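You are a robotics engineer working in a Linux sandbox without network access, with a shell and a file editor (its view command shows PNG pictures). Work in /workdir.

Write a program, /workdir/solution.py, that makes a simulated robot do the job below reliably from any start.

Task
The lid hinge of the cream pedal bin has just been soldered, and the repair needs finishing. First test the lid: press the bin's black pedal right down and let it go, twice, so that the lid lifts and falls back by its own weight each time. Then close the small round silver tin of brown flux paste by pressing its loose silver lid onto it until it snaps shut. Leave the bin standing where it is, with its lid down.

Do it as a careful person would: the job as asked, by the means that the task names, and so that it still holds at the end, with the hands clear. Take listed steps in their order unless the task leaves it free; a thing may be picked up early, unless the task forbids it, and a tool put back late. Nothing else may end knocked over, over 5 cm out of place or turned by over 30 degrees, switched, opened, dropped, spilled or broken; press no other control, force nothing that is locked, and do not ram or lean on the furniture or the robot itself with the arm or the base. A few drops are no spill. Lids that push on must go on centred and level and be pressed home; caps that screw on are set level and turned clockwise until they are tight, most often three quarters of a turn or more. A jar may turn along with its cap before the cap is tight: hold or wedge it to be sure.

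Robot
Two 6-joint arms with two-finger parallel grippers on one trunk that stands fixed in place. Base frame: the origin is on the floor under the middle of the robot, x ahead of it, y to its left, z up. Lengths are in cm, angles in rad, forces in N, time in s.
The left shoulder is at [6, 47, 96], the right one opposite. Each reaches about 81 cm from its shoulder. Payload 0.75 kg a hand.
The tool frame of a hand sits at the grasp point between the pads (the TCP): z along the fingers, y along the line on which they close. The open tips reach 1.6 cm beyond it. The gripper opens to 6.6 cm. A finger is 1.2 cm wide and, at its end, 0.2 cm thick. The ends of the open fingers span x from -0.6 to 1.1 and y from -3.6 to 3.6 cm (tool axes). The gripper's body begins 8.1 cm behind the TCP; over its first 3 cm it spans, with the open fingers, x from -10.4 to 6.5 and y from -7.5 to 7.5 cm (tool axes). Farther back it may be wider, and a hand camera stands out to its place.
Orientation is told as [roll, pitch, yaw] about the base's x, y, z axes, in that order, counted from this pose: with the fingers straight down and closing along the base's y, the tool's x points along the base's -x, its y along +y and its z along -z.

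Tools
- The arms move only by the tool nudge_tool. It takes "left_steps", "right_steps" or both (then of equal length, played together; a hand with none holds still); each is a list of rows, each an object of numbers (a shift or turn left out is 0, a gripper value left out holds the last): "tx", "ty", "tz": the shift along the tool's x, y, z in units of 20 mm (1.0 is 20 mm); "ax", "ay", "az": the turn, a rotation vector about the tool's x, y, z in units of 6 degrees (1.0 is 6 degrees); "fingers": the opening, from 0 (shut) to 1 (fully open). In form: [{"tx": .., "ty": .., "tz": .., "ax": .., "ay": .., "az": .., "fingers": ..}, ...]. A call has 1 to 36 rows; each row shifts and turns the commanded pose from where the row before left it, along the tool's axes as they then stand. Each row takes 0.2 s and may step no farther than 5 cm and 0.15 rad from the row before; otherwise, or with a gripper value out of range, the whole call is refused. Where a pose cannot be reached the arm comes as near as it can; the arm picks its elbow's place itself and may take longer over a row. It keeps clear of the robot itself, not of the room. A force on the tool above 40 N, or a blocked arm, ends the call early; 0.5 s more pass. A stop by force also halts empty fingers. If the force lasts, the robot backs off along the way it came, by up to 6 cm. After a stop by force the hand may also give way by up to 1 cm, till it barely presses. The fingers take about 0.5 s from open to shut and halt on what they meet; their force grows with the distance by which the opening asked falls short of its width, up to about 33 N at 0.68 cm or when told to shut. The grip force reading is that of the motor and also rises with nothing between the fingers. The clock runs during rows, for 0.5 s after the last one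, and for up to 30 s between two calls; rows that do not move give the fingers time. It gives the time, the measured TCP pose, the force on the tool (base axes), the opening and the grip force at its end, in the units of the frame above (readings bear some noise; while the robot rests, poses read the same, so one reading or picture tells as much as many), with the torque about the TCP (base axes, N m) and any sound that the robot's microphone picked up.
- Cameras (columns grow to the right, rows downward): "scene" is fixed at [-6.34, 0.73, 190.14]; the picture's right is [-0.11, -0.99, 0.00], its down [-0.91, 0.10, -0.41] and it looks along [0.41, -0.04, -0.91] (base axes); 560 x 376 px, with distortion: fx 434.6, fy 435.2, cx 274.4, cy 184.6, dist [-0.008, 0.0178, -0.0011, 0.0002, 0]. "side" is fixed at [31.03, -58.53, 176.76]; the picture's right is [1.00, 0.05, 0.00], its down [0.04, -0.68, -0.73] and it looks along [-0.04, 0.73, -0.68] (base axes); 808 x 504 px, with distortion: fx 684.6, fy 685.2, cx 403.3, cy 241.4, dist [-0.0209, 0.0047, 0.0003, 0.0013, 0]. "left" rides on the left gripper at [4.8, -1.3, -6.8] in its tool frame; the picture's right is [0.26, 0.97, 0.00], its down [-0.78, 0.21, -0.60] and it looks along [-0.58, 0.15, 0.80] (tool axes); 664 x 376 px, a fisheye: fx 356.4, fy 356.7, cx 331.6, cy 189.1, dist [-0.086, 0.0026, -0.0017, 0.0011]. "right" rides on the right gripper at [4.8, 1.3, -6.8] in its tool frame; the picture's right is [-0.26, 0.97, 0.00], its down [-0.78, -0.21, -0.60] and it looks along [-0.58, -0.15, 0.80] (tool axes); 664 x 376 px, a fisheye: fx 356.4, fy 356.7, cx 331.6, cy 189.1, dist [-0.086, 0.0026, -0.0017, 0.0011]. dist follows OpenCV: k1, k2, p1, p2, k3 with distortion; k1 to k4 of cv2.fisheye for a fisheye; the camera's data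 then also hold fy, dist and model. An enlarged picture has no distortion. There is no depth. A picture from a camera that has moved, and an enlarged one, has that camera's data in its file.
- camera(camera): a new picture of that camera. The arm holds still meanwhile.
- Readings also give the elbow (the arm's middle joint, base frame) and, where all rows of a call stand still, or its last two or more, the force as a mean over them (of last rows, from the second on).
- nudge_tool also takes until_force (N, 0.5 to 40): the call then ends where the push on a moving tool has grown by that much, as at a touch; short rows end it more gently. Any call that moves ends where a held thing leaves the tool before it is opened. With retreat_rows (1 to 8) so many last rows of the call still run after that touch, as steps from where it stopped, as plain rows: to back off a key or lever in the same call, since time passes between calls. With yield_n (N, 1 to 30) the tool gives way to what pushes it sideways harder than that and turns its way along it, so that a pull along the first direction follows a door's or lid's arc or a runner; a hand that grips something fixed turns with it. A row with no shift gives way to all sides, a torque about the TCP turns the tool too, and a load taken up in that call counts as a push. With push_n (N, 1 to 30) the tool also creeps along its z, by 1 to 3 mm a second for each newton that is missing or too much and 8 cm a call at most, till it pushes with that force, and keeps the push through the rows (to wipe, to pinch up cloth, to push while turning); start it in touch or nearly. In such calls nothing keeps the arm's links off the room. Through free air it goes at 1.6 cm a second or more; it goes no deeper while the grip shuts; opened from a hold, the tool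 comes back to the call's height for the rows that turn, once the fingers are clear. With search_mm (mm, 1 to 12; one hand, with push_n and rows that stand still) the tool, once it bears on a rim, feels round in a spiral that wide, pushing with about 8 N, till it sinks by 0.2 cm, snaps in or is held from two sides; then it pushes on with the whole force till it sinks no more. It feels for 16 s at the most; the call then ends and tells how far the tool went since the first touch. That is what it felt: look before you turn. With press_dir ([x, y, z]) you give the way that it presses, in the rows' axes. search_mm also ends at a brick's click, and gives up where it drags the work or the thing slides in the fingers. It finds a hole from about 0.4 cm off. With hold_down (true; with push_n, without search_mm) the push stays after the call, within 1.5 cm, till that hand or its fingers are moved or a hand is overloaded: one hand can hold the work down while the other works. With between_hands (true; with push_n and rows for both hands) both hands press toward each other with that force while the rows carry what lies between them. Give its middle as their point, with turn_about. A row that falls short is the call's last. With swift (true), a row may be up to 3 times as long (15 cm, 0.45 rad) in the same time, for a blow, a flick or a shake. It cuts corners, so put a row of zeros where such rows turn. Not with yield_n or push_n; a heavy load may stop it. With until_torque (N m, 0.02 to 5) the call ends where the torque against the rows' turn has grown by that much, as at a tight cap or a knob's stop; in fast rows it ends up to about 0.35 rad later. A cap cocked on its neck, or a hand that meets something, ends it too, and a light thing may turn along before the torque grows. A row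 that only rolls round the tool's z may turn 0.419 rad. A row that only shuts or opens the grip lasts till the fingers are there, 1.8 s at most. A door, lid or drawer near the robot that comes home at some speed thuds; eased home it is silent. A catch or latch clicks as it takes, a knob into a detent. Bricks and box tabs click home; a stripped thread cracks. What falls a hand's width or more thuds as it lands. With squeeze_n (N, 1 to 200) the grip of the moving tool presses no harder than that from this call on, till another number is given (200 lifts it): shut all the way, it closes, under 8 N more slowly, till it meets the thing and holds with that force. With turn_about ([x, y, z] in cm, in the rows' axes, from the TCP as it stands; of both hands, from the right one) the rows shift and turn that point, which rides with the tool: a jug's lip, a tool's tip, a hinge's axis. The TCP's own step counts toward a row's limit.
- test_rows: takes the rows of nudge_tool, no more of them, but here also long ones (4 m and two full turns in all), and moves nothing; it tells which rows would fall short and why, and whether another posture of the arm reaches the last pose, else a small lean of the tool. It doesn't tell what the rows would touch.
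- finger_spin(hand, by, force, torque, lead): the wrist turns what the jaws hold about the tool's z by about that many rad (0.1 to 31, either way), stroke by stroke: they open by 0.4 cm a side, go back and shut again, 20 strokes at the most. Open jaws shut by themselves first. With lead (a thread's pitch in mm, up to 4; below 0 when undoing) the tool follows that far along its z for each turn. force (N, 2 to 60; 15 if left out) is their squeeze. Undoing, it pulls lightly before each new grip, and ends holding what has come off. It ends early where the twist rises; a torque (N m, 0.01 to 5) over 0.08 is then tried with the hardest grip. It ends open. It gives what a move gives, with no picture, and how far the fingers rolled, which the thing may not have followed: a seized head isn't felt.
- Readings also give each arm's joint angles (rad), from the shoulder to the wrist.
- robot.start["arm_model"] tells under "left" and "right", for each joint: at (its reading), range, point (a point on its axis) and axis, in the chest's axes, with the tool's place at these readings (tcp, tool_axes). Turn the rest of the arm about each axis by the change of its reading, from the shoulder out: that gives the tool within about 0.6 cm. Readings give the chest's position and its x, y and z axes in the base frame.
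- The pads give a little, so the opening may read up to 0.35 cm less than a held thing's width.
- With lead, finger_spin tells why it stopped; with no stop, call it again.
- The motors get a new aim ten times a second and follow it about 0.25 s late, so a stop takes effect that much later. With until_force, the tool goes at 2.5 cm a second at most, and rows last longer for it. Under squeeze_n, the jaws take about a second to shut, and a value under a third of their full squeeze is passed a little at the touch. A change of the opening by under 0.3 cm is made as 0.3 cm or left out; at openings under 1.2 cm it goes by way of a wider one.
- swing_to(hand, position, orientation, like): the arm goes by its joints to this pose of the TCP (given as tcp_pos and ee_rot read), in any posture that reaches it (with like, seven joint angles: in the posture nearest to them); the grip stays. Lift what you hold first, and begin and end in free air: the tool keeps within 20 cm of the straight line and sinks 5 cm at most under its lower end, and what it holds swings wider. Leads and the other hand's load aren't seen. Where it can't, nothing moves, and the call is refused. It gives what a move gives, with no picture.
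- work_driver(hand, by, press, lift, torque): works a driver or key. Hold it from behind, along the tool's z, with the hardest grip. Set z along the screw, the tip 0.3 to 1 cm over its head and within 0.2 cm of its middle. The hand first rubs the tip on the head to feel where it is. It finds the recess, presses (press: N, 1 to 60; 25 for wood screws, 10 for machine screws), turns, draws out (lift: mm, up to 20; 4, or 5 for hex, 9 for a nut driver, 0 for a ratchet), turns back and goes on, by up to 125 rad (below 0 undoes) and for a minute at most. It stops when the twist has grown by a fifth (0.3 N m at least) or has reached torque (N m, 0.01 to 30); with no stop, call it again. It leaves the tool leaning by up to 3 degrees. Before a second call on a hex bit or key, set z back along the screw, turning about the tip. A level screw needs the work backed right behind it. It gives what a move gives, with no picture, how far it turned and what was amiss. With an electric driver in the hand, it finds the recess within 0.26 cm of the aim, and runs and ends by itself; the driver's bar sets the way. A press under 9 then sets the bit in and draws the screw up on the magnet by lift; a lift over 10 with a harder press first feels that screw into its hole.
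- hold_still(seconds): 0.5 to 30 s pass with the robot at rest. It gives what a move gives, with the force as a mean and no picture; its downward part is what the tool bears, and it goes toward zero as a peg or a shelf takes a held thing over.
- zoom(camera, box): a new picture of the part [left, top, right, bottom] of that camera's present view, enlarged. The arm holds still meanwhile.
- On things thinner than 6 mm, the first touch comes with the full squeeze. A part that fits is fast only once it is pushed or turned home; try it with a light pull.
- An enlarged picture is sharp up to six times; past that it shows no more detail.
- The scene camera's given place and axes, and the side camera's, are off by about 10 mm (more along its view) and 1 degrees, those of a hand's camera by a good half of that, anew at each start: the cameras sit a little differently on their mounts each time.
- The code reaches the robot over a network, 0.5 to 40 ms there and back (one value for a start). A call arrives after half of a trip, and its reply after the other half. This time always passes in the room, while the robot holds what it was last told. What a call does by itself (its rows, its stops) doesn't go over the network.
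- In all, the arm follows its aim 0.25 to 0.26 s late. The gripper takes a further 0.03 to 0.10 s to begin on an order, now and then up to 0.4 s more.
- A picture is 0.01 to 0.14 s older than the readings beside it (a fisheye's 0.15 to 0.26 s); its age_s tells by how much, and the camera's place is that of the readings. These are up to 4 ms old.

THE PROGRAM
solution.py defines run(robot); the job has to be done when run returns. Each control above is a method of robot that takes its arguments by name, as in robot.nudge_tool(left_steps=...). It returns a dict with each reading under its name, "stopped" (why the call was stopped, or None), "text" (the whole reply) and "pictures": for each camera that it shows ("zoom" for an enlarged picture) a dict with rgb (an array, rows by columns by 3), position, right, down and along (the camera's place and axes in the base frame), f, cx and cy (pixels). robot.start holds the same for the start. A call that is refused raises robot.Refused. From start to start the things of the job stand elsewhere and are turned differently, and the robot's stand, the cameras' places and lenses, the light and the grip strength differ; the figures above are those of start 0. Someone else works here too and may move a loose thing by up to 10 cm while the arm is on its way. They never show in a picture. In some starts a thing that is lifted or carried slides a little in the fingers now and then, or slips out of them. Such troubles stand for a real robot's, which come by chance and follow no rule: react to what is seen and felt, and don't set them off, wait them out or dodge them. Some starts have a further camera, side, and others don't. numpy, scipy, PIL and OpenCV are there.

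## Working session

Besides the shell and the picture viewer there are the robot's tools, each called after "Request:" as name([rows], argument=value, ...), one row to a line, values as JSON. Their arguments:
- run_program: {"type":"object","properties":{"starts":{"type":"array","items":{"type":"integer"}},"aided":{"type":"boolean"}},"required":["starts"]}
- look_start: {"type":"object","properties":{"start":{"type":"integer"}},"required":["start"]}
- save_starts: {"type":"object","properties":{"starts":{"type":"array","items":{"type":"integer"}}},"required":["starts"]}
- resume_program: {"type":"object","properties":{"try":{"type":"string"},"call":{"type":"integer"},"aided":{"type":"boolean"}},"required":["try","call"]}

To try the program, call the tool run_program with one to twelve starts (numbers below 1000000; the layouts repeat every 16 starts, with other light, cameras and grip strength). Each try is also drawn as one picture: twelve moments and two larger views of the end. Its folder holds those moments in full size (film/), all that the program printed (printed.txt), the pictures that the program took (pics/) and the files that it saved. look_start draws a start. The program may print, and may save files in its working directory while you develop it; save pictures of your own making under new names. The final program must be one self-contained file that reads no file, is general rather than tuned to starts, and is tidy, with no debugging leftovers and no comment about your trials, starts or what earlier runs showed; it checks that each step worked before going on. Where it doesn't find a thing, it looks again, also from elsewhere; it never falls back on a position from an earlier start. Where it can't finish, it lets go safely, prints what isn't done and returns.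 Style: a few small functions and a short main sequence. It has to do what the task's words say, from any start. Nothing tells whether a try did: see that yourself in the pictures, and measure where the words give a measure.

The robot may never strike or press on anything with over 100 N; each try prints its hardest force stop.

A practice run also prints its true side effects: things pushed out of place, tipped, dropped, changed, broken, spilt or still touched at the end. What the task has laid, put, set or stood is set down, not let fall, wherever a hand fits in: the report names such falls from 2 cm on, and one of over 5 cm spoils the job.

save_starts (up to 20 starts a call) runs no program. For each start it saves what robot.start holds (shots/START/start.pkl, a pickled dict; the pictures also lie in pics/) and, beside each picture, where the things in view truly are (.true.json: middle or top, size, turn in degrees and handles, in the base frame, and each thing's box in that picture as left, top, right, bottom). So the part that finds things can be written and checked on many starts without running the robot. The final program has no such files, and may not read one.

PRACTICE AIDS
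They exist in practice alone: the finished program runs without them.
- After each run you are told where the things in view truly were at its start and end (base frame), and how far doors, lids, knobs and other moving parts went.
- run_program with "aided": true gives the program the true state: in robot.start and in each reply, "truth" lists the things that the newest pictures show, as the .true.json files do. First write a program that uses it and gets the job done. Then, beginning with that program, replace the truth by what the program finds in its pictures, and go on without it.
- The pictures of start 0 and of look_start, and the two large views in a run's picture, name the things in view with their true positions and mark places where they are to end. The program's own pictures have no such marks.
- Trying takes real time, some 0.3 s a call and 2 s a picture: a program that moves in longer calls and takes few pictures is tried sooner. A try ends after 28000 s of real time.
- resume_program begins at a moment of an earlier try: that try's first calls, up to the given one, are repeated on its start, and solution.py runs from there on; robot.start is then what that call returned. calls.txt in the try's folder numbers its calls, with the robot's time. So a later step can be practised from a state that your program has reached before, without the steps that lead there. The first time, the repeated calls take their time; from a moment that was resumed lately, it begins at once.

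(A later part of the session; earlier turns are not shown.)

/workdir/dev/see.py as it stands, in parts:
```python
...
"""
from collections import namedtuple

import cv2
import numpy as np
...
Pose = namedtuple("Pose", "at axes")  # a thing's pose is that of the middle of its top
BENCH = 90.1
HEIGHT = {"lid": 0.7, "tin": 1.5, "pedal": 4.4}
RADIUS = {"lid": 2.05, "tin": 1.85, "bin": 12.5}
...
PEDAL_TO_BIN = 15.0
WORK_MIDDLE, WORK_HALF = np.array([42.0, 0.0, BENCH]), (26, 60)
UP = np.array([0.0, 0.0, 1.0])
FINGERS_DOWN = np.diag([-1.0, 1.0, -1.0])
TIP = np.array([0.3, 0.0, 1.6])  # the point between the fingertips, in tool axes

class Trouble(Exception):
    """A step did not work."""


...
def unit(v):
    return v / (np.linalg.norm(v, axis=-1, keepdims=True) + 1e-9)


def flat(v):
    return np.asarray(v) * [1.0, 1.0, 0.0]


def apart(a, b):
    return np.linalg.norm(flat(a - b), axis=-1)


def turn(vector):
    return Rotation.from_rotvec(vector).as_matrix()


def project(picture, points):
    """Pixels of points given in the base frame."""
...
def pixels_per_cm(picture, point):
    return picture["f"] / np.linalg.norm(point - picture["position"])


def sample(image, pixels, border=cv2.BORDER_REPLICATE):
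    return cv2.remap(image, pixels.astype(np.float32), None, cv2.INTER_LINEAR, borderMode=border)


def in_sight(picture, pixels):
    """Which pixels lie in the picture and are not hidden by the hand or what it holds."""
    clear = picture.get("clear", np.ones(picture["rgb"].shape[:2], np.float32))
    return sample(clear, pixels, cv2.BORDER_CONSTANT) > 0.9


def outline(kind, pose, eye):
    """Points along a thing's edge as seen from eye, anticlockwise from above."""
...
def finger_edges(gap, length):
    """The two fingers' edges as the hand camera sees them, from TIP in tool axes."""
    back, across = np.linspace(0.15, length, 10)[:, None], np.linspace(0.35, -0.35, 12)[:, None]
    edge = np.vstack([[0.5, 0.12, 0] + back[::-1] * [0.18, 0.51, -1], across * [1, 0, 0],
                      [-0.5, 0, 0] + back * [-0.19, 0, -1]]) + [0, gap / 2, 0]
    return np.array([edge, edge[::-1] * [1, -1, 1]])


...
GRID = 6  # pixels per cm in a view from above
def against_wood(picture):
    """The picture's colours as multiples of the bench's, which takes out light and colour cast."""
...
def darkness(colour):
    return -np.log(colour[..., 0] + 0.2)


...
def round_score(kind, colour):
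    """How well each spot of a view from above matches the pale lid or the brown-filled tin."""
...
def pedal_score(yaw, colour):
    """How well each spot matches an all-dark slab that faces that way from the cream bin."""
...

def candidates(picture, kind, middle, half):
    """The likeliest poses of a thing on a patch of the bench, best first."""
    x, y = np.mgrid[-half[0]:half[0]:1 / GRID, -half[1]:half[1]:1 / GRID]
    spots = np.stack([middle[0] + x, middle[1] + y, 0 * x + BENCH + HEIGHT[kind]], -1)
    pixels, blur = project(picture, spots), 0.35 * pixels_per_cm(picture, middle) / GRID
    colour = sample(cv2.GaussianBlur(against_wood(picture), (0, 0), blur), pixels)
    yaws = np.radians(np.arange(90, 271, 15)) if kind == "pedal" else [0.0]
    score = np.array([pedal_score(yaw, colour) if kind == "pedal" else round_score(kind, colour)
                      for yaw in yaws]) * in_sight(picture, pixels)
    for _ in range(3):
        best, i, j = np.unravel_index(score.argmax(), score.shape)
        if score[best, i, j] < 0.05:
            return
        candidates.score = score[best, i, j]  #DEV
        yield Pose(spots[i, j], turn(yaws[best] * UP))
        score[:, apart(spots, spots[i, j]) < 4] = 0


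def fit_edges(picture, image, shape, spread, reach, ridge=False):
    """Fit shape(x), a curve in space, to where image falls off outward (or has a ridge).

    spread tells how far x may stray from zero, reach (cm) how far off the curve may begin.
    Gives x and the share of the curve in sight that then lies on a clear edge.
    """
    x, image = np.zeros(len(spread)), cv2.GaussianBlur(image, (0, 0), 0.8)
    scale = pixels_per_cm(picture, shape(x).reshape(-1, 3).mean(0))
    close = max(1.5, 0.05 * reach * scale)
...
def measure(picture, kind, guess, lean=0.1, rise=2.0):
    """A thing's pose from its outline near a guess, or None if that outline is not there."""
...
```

```bash
cd /workdir && python3 - <<'EOF'
s=open('dev/see.py').read()
a=s.index('def candidates');b=s.index('def fit_edges')
s=s[:a]+'''def candidates(picture, kind, middle, half):
    """The likeliest poses of a thing on a patch of the bench, best first."""
    x, y = np.mgrid[-half[0]:half[0]:1 / GRID, -half[1]:half[1]:1 / GRID]
    spots = np.stack([middle[0] + x, middle[1] + y, 0 * x + BENCH + HEIGHT[kind]], -1)
    pixels, blur = project(picture, spots), 0.35 * pixels_per_cm(picture, middle) / GRID
    colour = sample(cv2.GaussianBlur(against_wood(picture), (0, 0), blur), pixels)
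    yaws = np.radians(np.arange(105, 256, 15)) if kind == "pedal" else [0.0]
    score = np.array([pedal_score(yaw, colour) if kind == "pedal" else round_score(kind, colour)
                      for yaw in yaws]) * in_sight(picture, pixels)
    for _ in range(5):
        best, i, j = np.unravel_index(score.argmax(), score.shape)
        if score[best, i, j] < 0.15:
            return
        candidates.score = score[best, i, j]  #DEV
        yield Pose(spots[i, j], turn(yaws[best] * UP))
        score[:, apart(spots, spots[i, j]) < 4] = 0


'''+s[b:]
s+='''

def spot(picture, kind, middle=WORK_MIDDLE, half=WORK_HALF):
    """A thing's pose on a patch of the bench, or None."""
    return next(filter(None, (measure(picture, kind, guess)
                              for guess in candidates(picture, kind, middle, half))), None)


def hide(picture, points):
    """Mark what lies behind these points as out of sight."""
    clear = picture.setdefault("clear", np.ones(picture["rgb"].shape[:2], np.float32))
    hull = cv2.convexHull(np.int32(project(picture, points)))
    cv2.fillConvexPoly(clear, hull, 0)
    cv2.polylines(clear, [hull], True, 0, 8)


# ---------------------------------------------------------------- the hands

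def leaning(yaw, tilt):
    """Tool axes with the camera facing yaw and the fingers tilted that way from straight down."""
    return turn(yaw * UP) @ turn([0, -tilt, 0]) @ FINGERS_DOWN


def heading(yaw):
    return np.array([np.cos(yaw), np.sin(yaw), 0])


class Hand:
    """One arm with its camera. Its place is that of TIP."""

    def __init__(self, robot, side):
        self.robot, self.side, self.reply = robot, side, robot.start
        self.sign = 1 if side == "left" else -1
        self.shoulder = np.array([6.0, 47.0 * self.sign, 96.0])
        self.skew = np.eye(3)  # how the hand is turned against its readings
        self.mounts = []  # how far the camera was found off its given place, in tool axes
        self.aim, self.heard = self.as_read(), ""

    def reading(self, name):
        return np.array(self.reply[f"{self.side}_{name}"])

    def as_read(self):
        axes = Rotation.from_euler("xyz", self.reading("ee_rot")).as_matrix() @ FINGERS_DOWN
        return Pose(self.reading("tcp_pos") + axes @ TIP, axes)

    @property
    def at(self):
        return self.as_read().at

    @property
    def axes(self):
        return self.as_read().axes @ self.skew

    def holds_lid(self):
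        return abs(self.reading("finger_gap") - LID_WIDTH) < 0.4

    def note(self, reply):
        self.reply = {**self.reply, **reply}
        self.heard += str(reply.get("heard", ""))
        return reply

    def wait(self, seconds):
        self.note(self.robot.hold_still(seconds=seconds))

    def nudge(self, rows):
        stopped = self.note(self.robot.nudge_tool(**{f"{self.side}_steps": rows}))["stopped"]
        if stopped:
            self.aim = self.as_read()
            raise Trouble(f"the {self.side} arm was stopped: {stopped}")

    def fingers(self, opening):
        self.nudge([{"fingers": opening}])

    def move(self, at, axes=None, stride=2.5):
        """Command a straight move. The soft arm ends up to a centimetre off."""
        start, goal = self.aim, Pose(at, self.aim.axes if axes is None else axes @ self.skew.T)
        way = goal.at - start.at - (goal.axes - start.axes) @ TIP
        twist = Rotation.from_matrix(start.axes.T @ goal.axes).as_rotvec()
        count = min(36, 1 + int(max(np.linalg.norm(way) / stride, np.linalg.norm(twist) / 0.1)))
        rows = [np.r_[way @ start.axes @ turn(twist * i / count) / 2, np.degrees(twist) / 6] / count
                for i in range(count)]
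        self.aim = goal
        self.nudge([dict(zip(("tx", "ty", "tz", "ax", "ay", "az"), row.tolist())) for row in rows])

    def sink(self, target, tolerance):
        """Creep down onto a place in small steps, going lower only as far as the hand is centred."""
        for _ in range(80):
            off, height, push = apart(target, self.at), (self.at - target)[2], self.reading("ft_force")[2]
            if off < tolerance and height < 0.06 + 0.02 * max(0, push - 8):
                return
            if push > 28:
                break
            down = np.clip(height, 0, 0.3) * (off < tolerance + 0.4 * height)
            self.move(self.aim.at + unit(flat(target - self.at)) * min(off, 0.3) - down * UP)
        raise Trouble("the hand did not get down to its place")

    def press(self, sound, depth, force):
        """Push down until that sound is heard, or that depth or force is reached."""
        self.heard, top = "", self.at[2]
        for _ in range(40):
            if sound in self.heard or top - self.at[2] > depth or self.reading("ft_force")[2] > force:
                break
            self.move(self.aim.at - 0.25 * UP)
        self.move(self.aim.at - 0.25 * UP)
        return sound in self.heard

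    def look(self):
        """A picture from the hand camera, its place and axes set right against the fingertips."""
        self.wait(0.5)
        picture = dict(self.note(self.robot.camera(camera=self.side))["pictures"][self.side])
        tip, axes = self.as_read()
        if self.reading("finger_gap") > 6:
            self.find_mount(picture)
        mount = np.median(self.mounts, 0) if self.mounts else np.zeros(3)
        righting = self.axes @ axes.T
        picture["position"] = tip + righting @ (picture["position"] + axes @ mount - tip)
        picture.update({axis: righting @ picture[axis] for axis in ("right", "down", "along")})
        for finger in finger_edges(self.reading("finger_gap"), 7):
            hide(picture, tip + finger @ self.axes.T)
        return picture

    def find_mount(self, picture):
        """Learn where the camera sits from where the fingertips show in its picture."""
        (tip, axes), edges = self.as_read(), finger_edges(self.reading("finger_gap"), 1.5)
        for guess in [*self.mounts[-1:], np.zeros(3), *np.eye(3), *-np.eye(3)]:
            x, share = fit_edges(picture, darkness(against_wood(picture)),
                                 lambda x: tip + (edges - guess - x) @ axes.T, np.ones(3), 1.0)
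            if share > 0.9:
                self.mounts.append(guess + x)
                return

    def level_by(self, thing):
        """Learn the hand's skew from a thing that lies flat; gives that thing's pose set right."""
        righting = turn(np.cross(thing.axes[:, 2], UP))
        skew = self.as_read().axes.T @ righting @ self.axes
        if Rotation.from_matrix(skew).magnitude() > 0.17:
            return thing
        self.skew = skew
        return Pose(self.at + righting @ (thing.at - self.at), righting @ thing.axes)

    def withdraw(self):
        """Let go, draw back and go to the side, out of the cameras' way."""
        rest = np.array([30.0, 47.0 * self.sign, BENCH + 24])
        if self.at[2] < BENCH + 12:
            self.move(self.at)
            self.fingers(1)
            self.move(self.at + 4 * UP - 10 * self.axes[:, 2])
        if np.linalg.norm(rest - self.aim.at) > 2:
            self.move(rest, FINGERS_DOWN, stride=4)


# ---------------------------------------------------------------- finding things

def by_fixed_camera(robot, camera, kind):
    """A thing's rough pose from a fixed camera, checked in an enlarged picture, or None."""
    picture = robot.camera(camera=camera)["pictures"][camera]
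    for guess in candidates(picture, kind, WORK_MIDDLE, WORK_HALF):
        half = 10 * pixels_per_cm(picture, guess.at)
        middle = np.clip(project(picture, guess.at), half, np.array(picture["rgb"].shape[1::-1]) - half)
        box = np.int32([*middle - half, *middle + half]).tolist()
        if measure(robot.zoom(camera=camera, box=box)["pictures"]["zoom"], kind, guess):
            return guess
    return None


def by_hand_camera(hand, kind):
    """A thing's rough pose from views along the bench's near edge, or None."""
    for x, y, yaw, tilt in SURVEY:
        hand.move(np.array([x, y * hand.sign, BENCH + 21]), leaning(yaw * hand.sign, tilt), stride=4)
        thing = spot(hand.look(), kind)
        if thing:
            break
    hand.withdraw()
    return thing and Pose(flat(thing.at) + (BENCH + HEIGHT[kind]) * UP, thing.axes)


def search(hands, kind):
    """Look for a thing with one camera after another. From above, the bin's tab passes for the pedal."""
    robot = hands[0].robot
    fixed = [name for name in ("scene", "side") if name in robot.start["pictures"] and kind != "pedal"]
    looks = chain((by_fixed_camera(robot, name, kind) for name in fixed),
                  (by_hand_camera(hand, kind) for hand in hands))
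    return next(filter(None, looks), None)


def approach(hand, kind, thing, yaw, views):
    """Close in on a thing, measuring it anew from each view (how far back and up, and the tilt)."""
    for back, up, tilt in views:
        hand.move(thing.at - back * heading(yaw) + up * UP, leaning(yaw, tilt))
        picture = hand.look()
        seen = spot(picture, kind, thing.at, (16, 16)) or measure(picture, kind, thing, lean=0.3)
        if seen is None or apart(seen.at, thing.at) > 1 + 0.45 * up:
            raise Trouble(f"the {kind} is not where it was seen")
        thing = seen if kind == "pedal" else hand.level_by(seen)
    return thing


def nearest(hands, place):
    return min(hands, key=lambda hand: apart(hand.shoulder, place))


# ---------------------------------------------------------------- the pedal

def reach_pedal(hands):
    """Bring the nearer hand over the pedal, leaning away from the bin; gives hand and pedal."""
    pedal = search(hands, "pedal")
    if pedal is None:
        raise Trouble("the pedal is nowhere to be seen")
    hand = nearest(hands, pedal.at)
    way = 0.75 * unit(flat(pedal.at - hand.shoulder)) - pedal.axes[:, 0]
    return hand, approach(hand, "pedal", pedal, np.arctan2(way[1], way[0]), PEDAL_VIEWS)


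def work_pedal(hand, pedal):
    """Press the pedal right down, let it go and wait for the bin's lid to land."""
    tread = pedal.at + 0.2 * pedal.axes[:, 0]
    hand.fingers(0)
    hand.move(tread + 2 * UP)
    hand.sink(tread + 0.7 * UP, 0.3)
    clicked = hand.press("click", 4.2, 26)
    travel = tread[2] - hand.at[2]
    hand.move(tread + 7 * UP + 2 * pedal.axes[:, 0])
    for _ in range(6):
        hand.wait(1)
        if "thud" in hand.heard:
            break
    hand.fingers(1)
    if not (clicked or 2.2 < travel < 3.4):
        raise Trouble("the pedal did not go right down")


# ---------------------------------------------------------------- the tin

def posture(hand, place, pedal, other, tilts):
    """Yaw and tilt to work at a place: within reach, clear of the bin, the pedal and the other thing."""
    way = place - hand.shoulder
    straight = np.arctan2(way[1], way[0])

    def cost(choice):
        axes = leaning(*choice)
        body, fingers = place + HAND_BODY @ axes.T, place + OPEN_FINGERS @ axes.T
        room = [57 - np.linalg.norm(place + WRIST @ axes.T - hand.shoulder),
                apart(body, pedal.at - PEDAL_TO_BIN * pedal.axes[:, 0]).min() - RADIUS["bin"] - 3,
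                apart(fingers, pedal.at).min() - 8, apart(fingers, other).min() - 5]
        return abs(choice[0] - straight) + 3 * choice[1] - 2 * np.minimum(room, 0).sum()

    return min(product(straight + np.linspace(-1.6, 1.6, 17), tilts), key=cost)


def close_views(tilt):
    return [(5, 14, tilt), (2.5, 7, tilt), (0.7, 3, tilt)]


def pick_up(hand, lid):
    """Grip the lid by its sides and lift it a little; gives the place where it was gripped."""
    hand.move(lid.at + 1.5 * UP, hand.axes if False else None)
    hand.sink(lid.at - 0.65 * UP, 0.2)
    hand.fingers(0)
    place = hand.at
    if hand.holds_lid():
        hand.move(flat(place) + CARRY * UP, stride=1)
    if not hand.holds_lid():
        raise Trouble("the fingers did not get hold of the lid")
    return place


def lay_down(hand, place):
    """Set the held lid on the bench, feeling for it."""
    hand.move(flat(hand.at) + CARRY * UP, stride=1)
    hand.move(flat(place) + CARRY * UP, stride=1.5)
    hand.press("nothing", hand.at[2] - BENCH + 0.5, 13)


def held_lid(hand, picture):
    """The pose of the lid between the fingers; it is marked as hiding what lies behind it."""
    lid = measure({**picture, "clear": np.ones_like(picture["clear"])}, "lid",
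                  Pose(hand.at + 0.6 * UP, np.eye(3)), lean=0.2)
    if lid is None or not hand.holds_lid():
        raise Trouble("the lid has slipped")
    edge = outline("lid", lid, picture["position"])
    hide(picture, np.vstack([edge, edge - HEIGHT["lid"] * lid.axes[:, 2]]))
    return lid


def put_on(hand, tin, yaw, tilt):
    """Hold the lid just past the tin to see both, then lower it centred and press. True if it snaps."""
    hand.move(flat(tin.at + 0.8 * heading(yaw)) + CARRY * UP, leaning(yaw, tilt), stride=1.5)
    lid = held_lid(hand, hand.look())
    hand.sink(tin.at + 0.8 * heading(yaw) + 2.4 * UP + hand.at - lid.at, 0.2)
    picture = hand.look()
    lid = held_lid(hand, picture)
    tin = measure(picture, "tin", tin, lean=0.01, rise=0.2)
    if tin is None:
        raise Trouble("the tin is not where it was seen")
    hand.sink(tin.at + 0.8 * UP + hand.at - lid.at, 0.07)
    return hand.press("snap", 1.0, 26)


def close_tin(hands, pedal):
    lid, tin = search(hands, "lid"), search(hands, "tin")
    if lid is None or tin is None:
        raise Trouble("the tin or its lid is nowhere to be seen")
    hand = nearest(hands, (lid.at + tin.at) / 2)
    yaw, tilt = posture(hand, tin.at, pedal, lid.at, [0, 0.15, 0.3, 0.45])
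    tin = approach(hand, "tin", tin, yaw, close_views(tilt))
    skew_at_tin = hand.skew
    lid = approach(hand, "lid", lid, posture(hand, lid.at, pedal, tin.at, [tilt])[0], close_views(tilt))
    place = pick_up(hand, lid)
    hand.skew = skew_at_tin
    try:
        snapped = put_on(hand, tin, yaw, tilt)
    except Trouble:
        if hand.holds_lid():
            lay_down(hand, place)
        raise
    if not snapped:
        raise Trouble("no snap")


def run(robot):
    hands = [Hand(robot, "left"), Hand(robot, "right")]
    for hand in hands:
        hand.withdraw()
    hand, pedal = reach_pedal(hands)
    work_pedal(hand, pedal)
    work_pedal(hand, pedal)
    for _ in range(3):
        for hand in hands:
            hand.withdraw()
        try:
            close_tin(hands, pedal)
            break
        except Trouble as trouble:
            print(trouble)
            if "snap" in str(trouble): break
    for hand in hands:
        hand.withdraw()
'''
s=s.replace("from collections import namedtuple\n","from collections import namedtuple\nfrom itertools import chain, product\n")
s=s.replace('''

class Trouble''','''WRIST = np.array([0.0, 0.0, -21.6])
HAND_BODY = np.array([[-10.7, 4, -10], [-10.7, -4, -10], [0, 7.5, -10], [0, -7.5, -10]])
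OPEN_FINGERS = np.array([[0, 3.6, 0], [0, -3.6, 0]])
LID_WIDTH = 4.25
CARRY = BENCH + 4.0
SURVEY = [(26, 12, -0.45, 0.35), (21, 25, 0, 0), (21, 10, 0, 0), (21, 40, 0, 0), (26, 25, -0.3, 0.5)]
PEDAL_VIEWS = [(14, 14, 0.26), (6, 9, 0.44), (2, 3.5, 0.73)]


class Trouble''',1)
open('dev/see.py','w').write(s)
EOF
cat > dev/wrap.py <<'EOF'
"""dev wrapper: logs everything, runs see.run"""
import sys,pickle,traceback; sys.path.insert(0,'/workdir/dev')
import numpy as np, see
np.set_printoptions(precision=2,suppress=True,linewidth=250)
LOG=[];T={}
def say(*a): print(*[' '.join(str(x).split()) for x in a],file=OUT)
class Proxy:
    def __init__(s,r): s._r=r; s.n=0
    def __getattr__(s,k):
        v=getattr(s._r,k)
        if k in('start','Refused'): return v
        def f(**kw):
            r=v(**kw); s.n+=1
            for t in r.get('truth') or []: T[t['name']]=t
            return r
        return f
def tr(k):
    t=T.get({'lid':'flux tin lid','tin':'flux tin'}.get(k,k)); return t and (t['centre'],t.get('tilt',t.get('now')))
def hook(o,name,after):
    f=getattr(o,name)
    def g(*a,**k):
        r=f(*a,**k); after(r,*a,**k); return r
    setattr(o,name,g)
def fmt(p): return p and f'{p.at} {np.degrees(p.axes[:2,2]).round(1)}'
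def start(robot):
    global OUT
    OUT=open('notes.txt','w',buffering=1); P=Proxy(robot)
    def m(r,pic,kind,g,**k):
        p,q=see.measure.last; say(P.n,'  measure',kind,'OK' if r else 'no',round(q,2),fmt(p),tr(kind)); LOG.append(dict(n=P.n,pic=pic,kind=kind,guess=g,kw=k,out=p,share=q,ok=bool(r),true={x:tr(x) for x in('lid','tin','pedal')}))
    hook(see,'measure',m)
    def c(r,pic,kind,mid,half): LOG.append(dict(n=P.n,pic=pic,kind=kind,middle=mid,half=half,true={x:tr(x) for x in('lid','tin','pedal')}))
    hook(see,'candidates',c)
    hook(see.Hand,'nudge',lambda r,h,rows:say(P.n,'    mv',h.side[0],h.at,'lag',h.at-h.aim.at,np.degrees(see.Rotation.from_matrix(h.as_read().axes@h.aim.axes.T).as_rotvec()).round(1),'F',h.reading('ft_force'),h.reading('finger_gap'),h.heard[-30:],*([tr('lid'),tr('tin')] if h.holds_lid() else [tr('pedal')] if h.reading('finger_gap')<1 else [])))
    hook(see.Hand,'look',lambda r,h:say(P.n,' look',h.side,'mount',len(h.mounts),h.mounts[-1:] and h.mounts[-1],'skew',np.degrees(see.Rotation.from_matrix(h.skew).as_rotvec()).round(1)))
    hook(see.Hand,'sink',lambda r,h,t,*a:say(P.n,'SUNK',t,h.at-t,tr('lid'),tr('tin')))
    hook(see.Hand,'press',lambda r,h,*a,**k:say(P.n,'PRESSED',a,r,h.at,h.reading('ft_force')))
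    hook(see,'search',lambda r,h,k:say(P.n,'SEARCH',k,fmt(r),tr(k)))
    hook(see,'approach',lambda r,h,k,*a:say(P.n,'APPROACH',k,fmt(r),tr(k)))
    hook(see,'posture',lambda r,*a:say(P.n,'POSTURE',np.array(r)))
    see.print=lambda *a:(say(P.n,'PRINT',*a),print(*a))
    return P
def run(robot,main=None):
    P=start(robot)
    try: (main or see.run)(P)
    except Exception: say(traceback.format_exc()); print(traceback.format_exc()[-500:])
    finally: pickle.dump(LOG,open('log.pkl','wb'))
EOF
cat > solution.py <<'EOF'
import sys; sys.path.insert(0,'/workdir/dev')
from wrap import run
EOF
python3 -c "
import sys; sys.path.insert(0,'dev'); import see"
```

```text
(no output)
```

Request:
run_program(starts=[0,1,3,11], aided=true)

```text
start 0: the program ran to its end; ended at 129 s after 146 calls; force stops 0; side effects: none; picture: runs/008_start0/film.png
truly, at the start (base frame, cm): pedal middle [45.5, 1.9, 94.0], turned to -0.0 degrees (shut 0.0, open 6.0); flux tin middle [32.0, 12.7, 90.8], turned -109.0 degrees; flux tin lid middle [41.0, 33.0, 90.4], turned -90.0 degrees; white jig wire middle [59.9, 41.3, 92.0], turned to 12.0 degrees (shut -8.0, open 22.0); potentiometer wiring jig middle [61.5, 45.0, 91.6], turned -81.0 degrees; loose guitar neck middle [52.4, 66.5, 91.2], turned -89.0 degrees; yellow polishing cloth middle [60.3, 25.7, 90.2], its own corners [[51.3, 31.6, 90.2], [54.2, 16.5, 90.3], [69.0, 20.3, 90.4], [66.3, 34.9, 90.3]], 97% lying open; spare machine head middle [68.6, 38.0, 91.7], turned -150.0 degrees; spare machine head middle [67.9, 53.5, 91.7], turned -70.0 degrees; spare machine head middle [70.7, 50.3, 91.7], turned 50.0 degrees; red pliers handle middle [74.1, 44.5, 90.5], turned to -0.0 degrees (shut 0.0,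 open 32.0); red pliers middle [75.7, 45.0, 90.5], turned -98.0 degrees
truly, at the end (base frame, cm): pedal middle [45.5, 1.9, 94.0], turned to -0.0 degrees (shut 0.0, open 6.0); flux tin middle [32.1, 12.6, 90.8], turned -112.0 degrees; loose guitar neck middle [52.4, 66.5, 91.2], turned -89.0 degrees; white jig wire middle [59.9, 41.3, 92.0], turned to 12.0 degrees (shut -8.0, open 22.0); potentiometer wiring jig middle [61.5, 45.0, 91.6], turned -81.0 degrees; flux tin lid middle [32.5, 12.1, 91.8], turned -128.0 degrees; yellow polishing cloth middle [60.3, 25.7, 90.2], its own corners [[51.3, 31.6, 90.2], [54.2, 16.5, 90.3], [69.0, 20.3, 90.4], [66.3, 34.9, 90.3]], 97% lying open; spare machine head middle [67.9, 53.5, 91.7], turned -70.0 degrees
truly, parts that move: pedal turns from 0 (shut) to 6 (open) degrees: -0 at the start, -0 to 5.7 on the way, -0 at the end; white jig wire turns from -8 (shut) to 22 (open) degrees: 12 at the start, 12 to 12 on the way, 12 at the end; red pliers handle turns from 0 (shut) to 32 (open) degrees: -0 at the start, -0 to -0 on the way, -0 at the end; pedal bin lid turns from 0 (shut) to 94 (open) degrees: -0 at the start, -0 to 35.6 on the way, -0 at the end
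no snap

start 1: the program ran to its end; ended at 146 s after 160 calls; force stops 0; side effects: none; picture: runs/008_start1/film.png
truly, at the start (base frame, cm): pedal middle [45.5, -3.1, 94.0], turned to -0.0 degrees (shut 0.0, open 6.0); flux tin middle [28.4, 17.5, 90.8], turned 101.0 degrees; flux tin lid middle [41.0, 28.0, 90.4], turned -90.0 degrees; pedal bin middle [60.0, -7.0, 107.3], turned -105.0 degrees; white jig wire middle [59.9, 36.3, 92.0], turned to 12.0 degrees (shut -8.0, open 22.0); pedal bin lid middle [59.9, -7.0, 126.4], turned to -0.0 degrees (shut 0.0, open 94.0); potentiometer wiring jig middle [61.5, 40.0, 91.6], turned -81.0 degrees; loose guitar neck middle [52.4, 61.5, 91.2], turned -89.0 degrees; yellow polishing cloth middle [60.3, 20.7, 90.2], its own corners [[51.3, 26.6, 90.2], [54.3, 11.4, 90.3], [69.0, 15.3, 90.4], [66.3, 29.9, 90.3]], 97% lying open; spare machine head middle [68.6, 33.0, 91.7], turned -150.0 degrees; spare machine head middle [67.9, 48.5, 91.7], turned -70.0 degrees; spare machine head middle [70.7, 45.3, 91.7], turned 50.0 degrees
truly, at the end (base frame, cm): pedal middle [45.4, -3.3, 94.0], turned to -0.0 degrees (shut 0.0, open 6.0); flux tin middle [37.0, 18.7, 90.8], turned 102.0 degrees; loose guitar neck middle [52.4, 61.5, 91.2], turned -89.0 degrees; flux tin lid middle [37.0, 18.7, 91.6], turned -102.0 degrees; white jig wire middle [59.9, 36.3, 92.0], turned to 12.0 degrees (shut -8.0, open 22.0); potentiometer wiring jig middle [61.5, 40.0, 91.6], turned -81.0 degrees; spare machine head middle [67.9, 48.5, 91.7], turned -70.0 degrees
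truly, parts that move: pedal turns from 0 (shut) to 6 (open) degrees: -0 at the start, -0 to 5.3 on the way, -0 at the end; white jig wire turns from -8 (shut) to 22 (open) degrees: 12 at the start, 12 to 12 on the way, 12 at the end; pedal bin lid turns from 0 (shut) to 94 (open) degrees: -0 at the start, -0 to 41.4 on the way, -0 at the end; red pliers handle turns from 0 (shut) to 32 (open) degrees: -0 at the start, -0 to -0 on the way, -0 at the end
the tin is not where it was seen

start 3: the program ran to its end; ended at 196 s after 206 calls; force stops 1, the hardest at 40 N; side effects: none; picture: runs/008_start3/film.png
truly, at the start (base frame, cm): pedal middle [50.6, -8.4, 94.0], turned to -0.0 degrees (shut 0.0, open 6.0); flux tin middle [41.8, 7.8, 90.8], turned 98.0 degrees; flux tin lid middle [46.0, 23.0, 90.4], turned -90.0 degrees; white jig wire middle [64.9, 31.3, 92.0], turned to 12.0 degrees (shut -8.0, open 22.0); yellow polishing cloth middle [65.3, 15.7, 90.2], its own corners [[56.3, 21.6, 90.2], [59.2, 6.5, 90.3], [74.0, 10.3, 90.4], [71.3, 24.9, 90.3]], 97% lying open; potentiometer wiring jig middle [66.5, 35.0, 91.6], turned -81.0 degrees; loose guitar neck middle [57.4, 56.5, 91.2], turned -89.0 degrees; spare machine head middle [73.6, 28.0, 91.7], turned -150.0 degrees
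truly, at the end (base frame, cm): pedal middle [50.7, -8.3, 94.0], turned to -0.0 degrees (shut 0.0, open 6.0); flux tin middle [41.0, 1.4, 90.8], turned 120.0 degrees; loose guitar neck middle [57.4, 56.5, 91.2], turned -89.0 degrees; potentiometer wiring jig middle [66.5, 35.0, 91.6], turned -81.0 degrees
truly, parts that move: pedal turns from 0 (shut) to 6 (open) degrees: -0 at the start, -0 to 6.2 on the way, -0 at the end; white jig wire turns from -8 (shut) to 22 (open) degrees: 12 at the start, 12 to 12 on the way, 12 at the end; pedal bin lid turns from 0 (shut) to 94 (open) degrees: -0 at the start, -0 to 39.4 on the way, -0 at the end; red pliers handle turns from 0 (shut) to 32 (open) degrees: -0 at the start, -0 to -0 on the way, -0 at the end
the tin is not where it was seen
the left arm was stopped: stopped in row 2 (left hand): the force on the tool passed its limit at 40 N (the readings are from after the stop); the commanded pose is now the measured one
no snap

start 11: the program ran to its end; ended at 228 s after 262 calls; force stops 0; side effects: none; picture: runs/008_start11/film.png
truly, at the start (base frame, cm): pedal middle [45.5, -3.1, 94.0], turned to -0.0 degrees (shut 0.0, open 6.0); flux tin middle [46.4, 17.1, 90.8], turned 150.0 degrees; flux tin lid middle [41.0, 28.0, 90.4], turned -90.0 degrees; white jig wire middle [59.9, 36.3, 92.0], turned to 12.0 degrees (shut -8.0, open 22.0); potentiometer wiring jig middle [61.5, 40.0, 91.6], turned -81.0 degrees; yellow polishing cloth middle [60.3, 20.7, 90.2], its own corners [[51.3, 26.6, 90.2], [54.2, 11.5, 90.3], [69.0, 15.3, 90.4], [66.3, 29.9, 90.3]], 97% lying open; loose guitar neck middle [52.4, 61.5, 91.2], turned -89.0 degrees; spare machine head middle [68.6,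 33.0, 91.7], turned -150.0 degrees; spare machine head middle [67.9, 48.5, 91.7], turned -70.0 degrees; spare machine head middle [70.7, 45.3, 91.7], turned 50.0 degrees; red pliers handle middle [74.1, 39.5, 90.5], turned to -0.0 degrees (shut 0.0, open 32.0); felt wax dauber middle [73.0, 18.0, 93.1], turned -90.0 degrees; red pliers middle [75.7, 40.0, 90.5], turned -98.0 degrees
truly, at the end (base frame, cm): pedal middle [45.5, -3.2, 94.0], turned to -0.0 degrees (shut 0.0, open 6.0); flux tin middle [46.4, 17.1, 90.8], turned 150.0 degrees; flux tin lid middle [42.3, 27.5, 90.4], turned -115.0 degrees; loose guitar neck middle [52.4, 61.5, 91.2], turned -89.0 degrees; white jig wire middle [59.9, 36.3, 92.0], turned to 12.0 degrees (shut -8.0, open 22.0); potentiometer wiring jig middle [61.5, 40.0, 91.6], turned -81.0 degrees; spare machine head middle [67.9, 48.5, 91.7], turned -70.0 degrees
truly, parts that move: pedal turns from 0 (shut) to 6 (open) degrees: -0 at the start, -0 to 5.6 on the way, -0 at the end; white jig wire turns from -8 (shut) to 22 (open) degrees: 12 at the start, 12 to 12 on the way, 12 at the end; red pliers handle turns from 0 (shut) to 32 (open) degrees: -0 at the start, -0 to -0 on the way, -0 at the end; pedal bin lid turns from 0 (shut) to 94 (open) degrees: -0 at the start, -0 to 32.8 on the way, -0 at the end
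the lid has slipped
the lid has slipped
the lid has slipped
```

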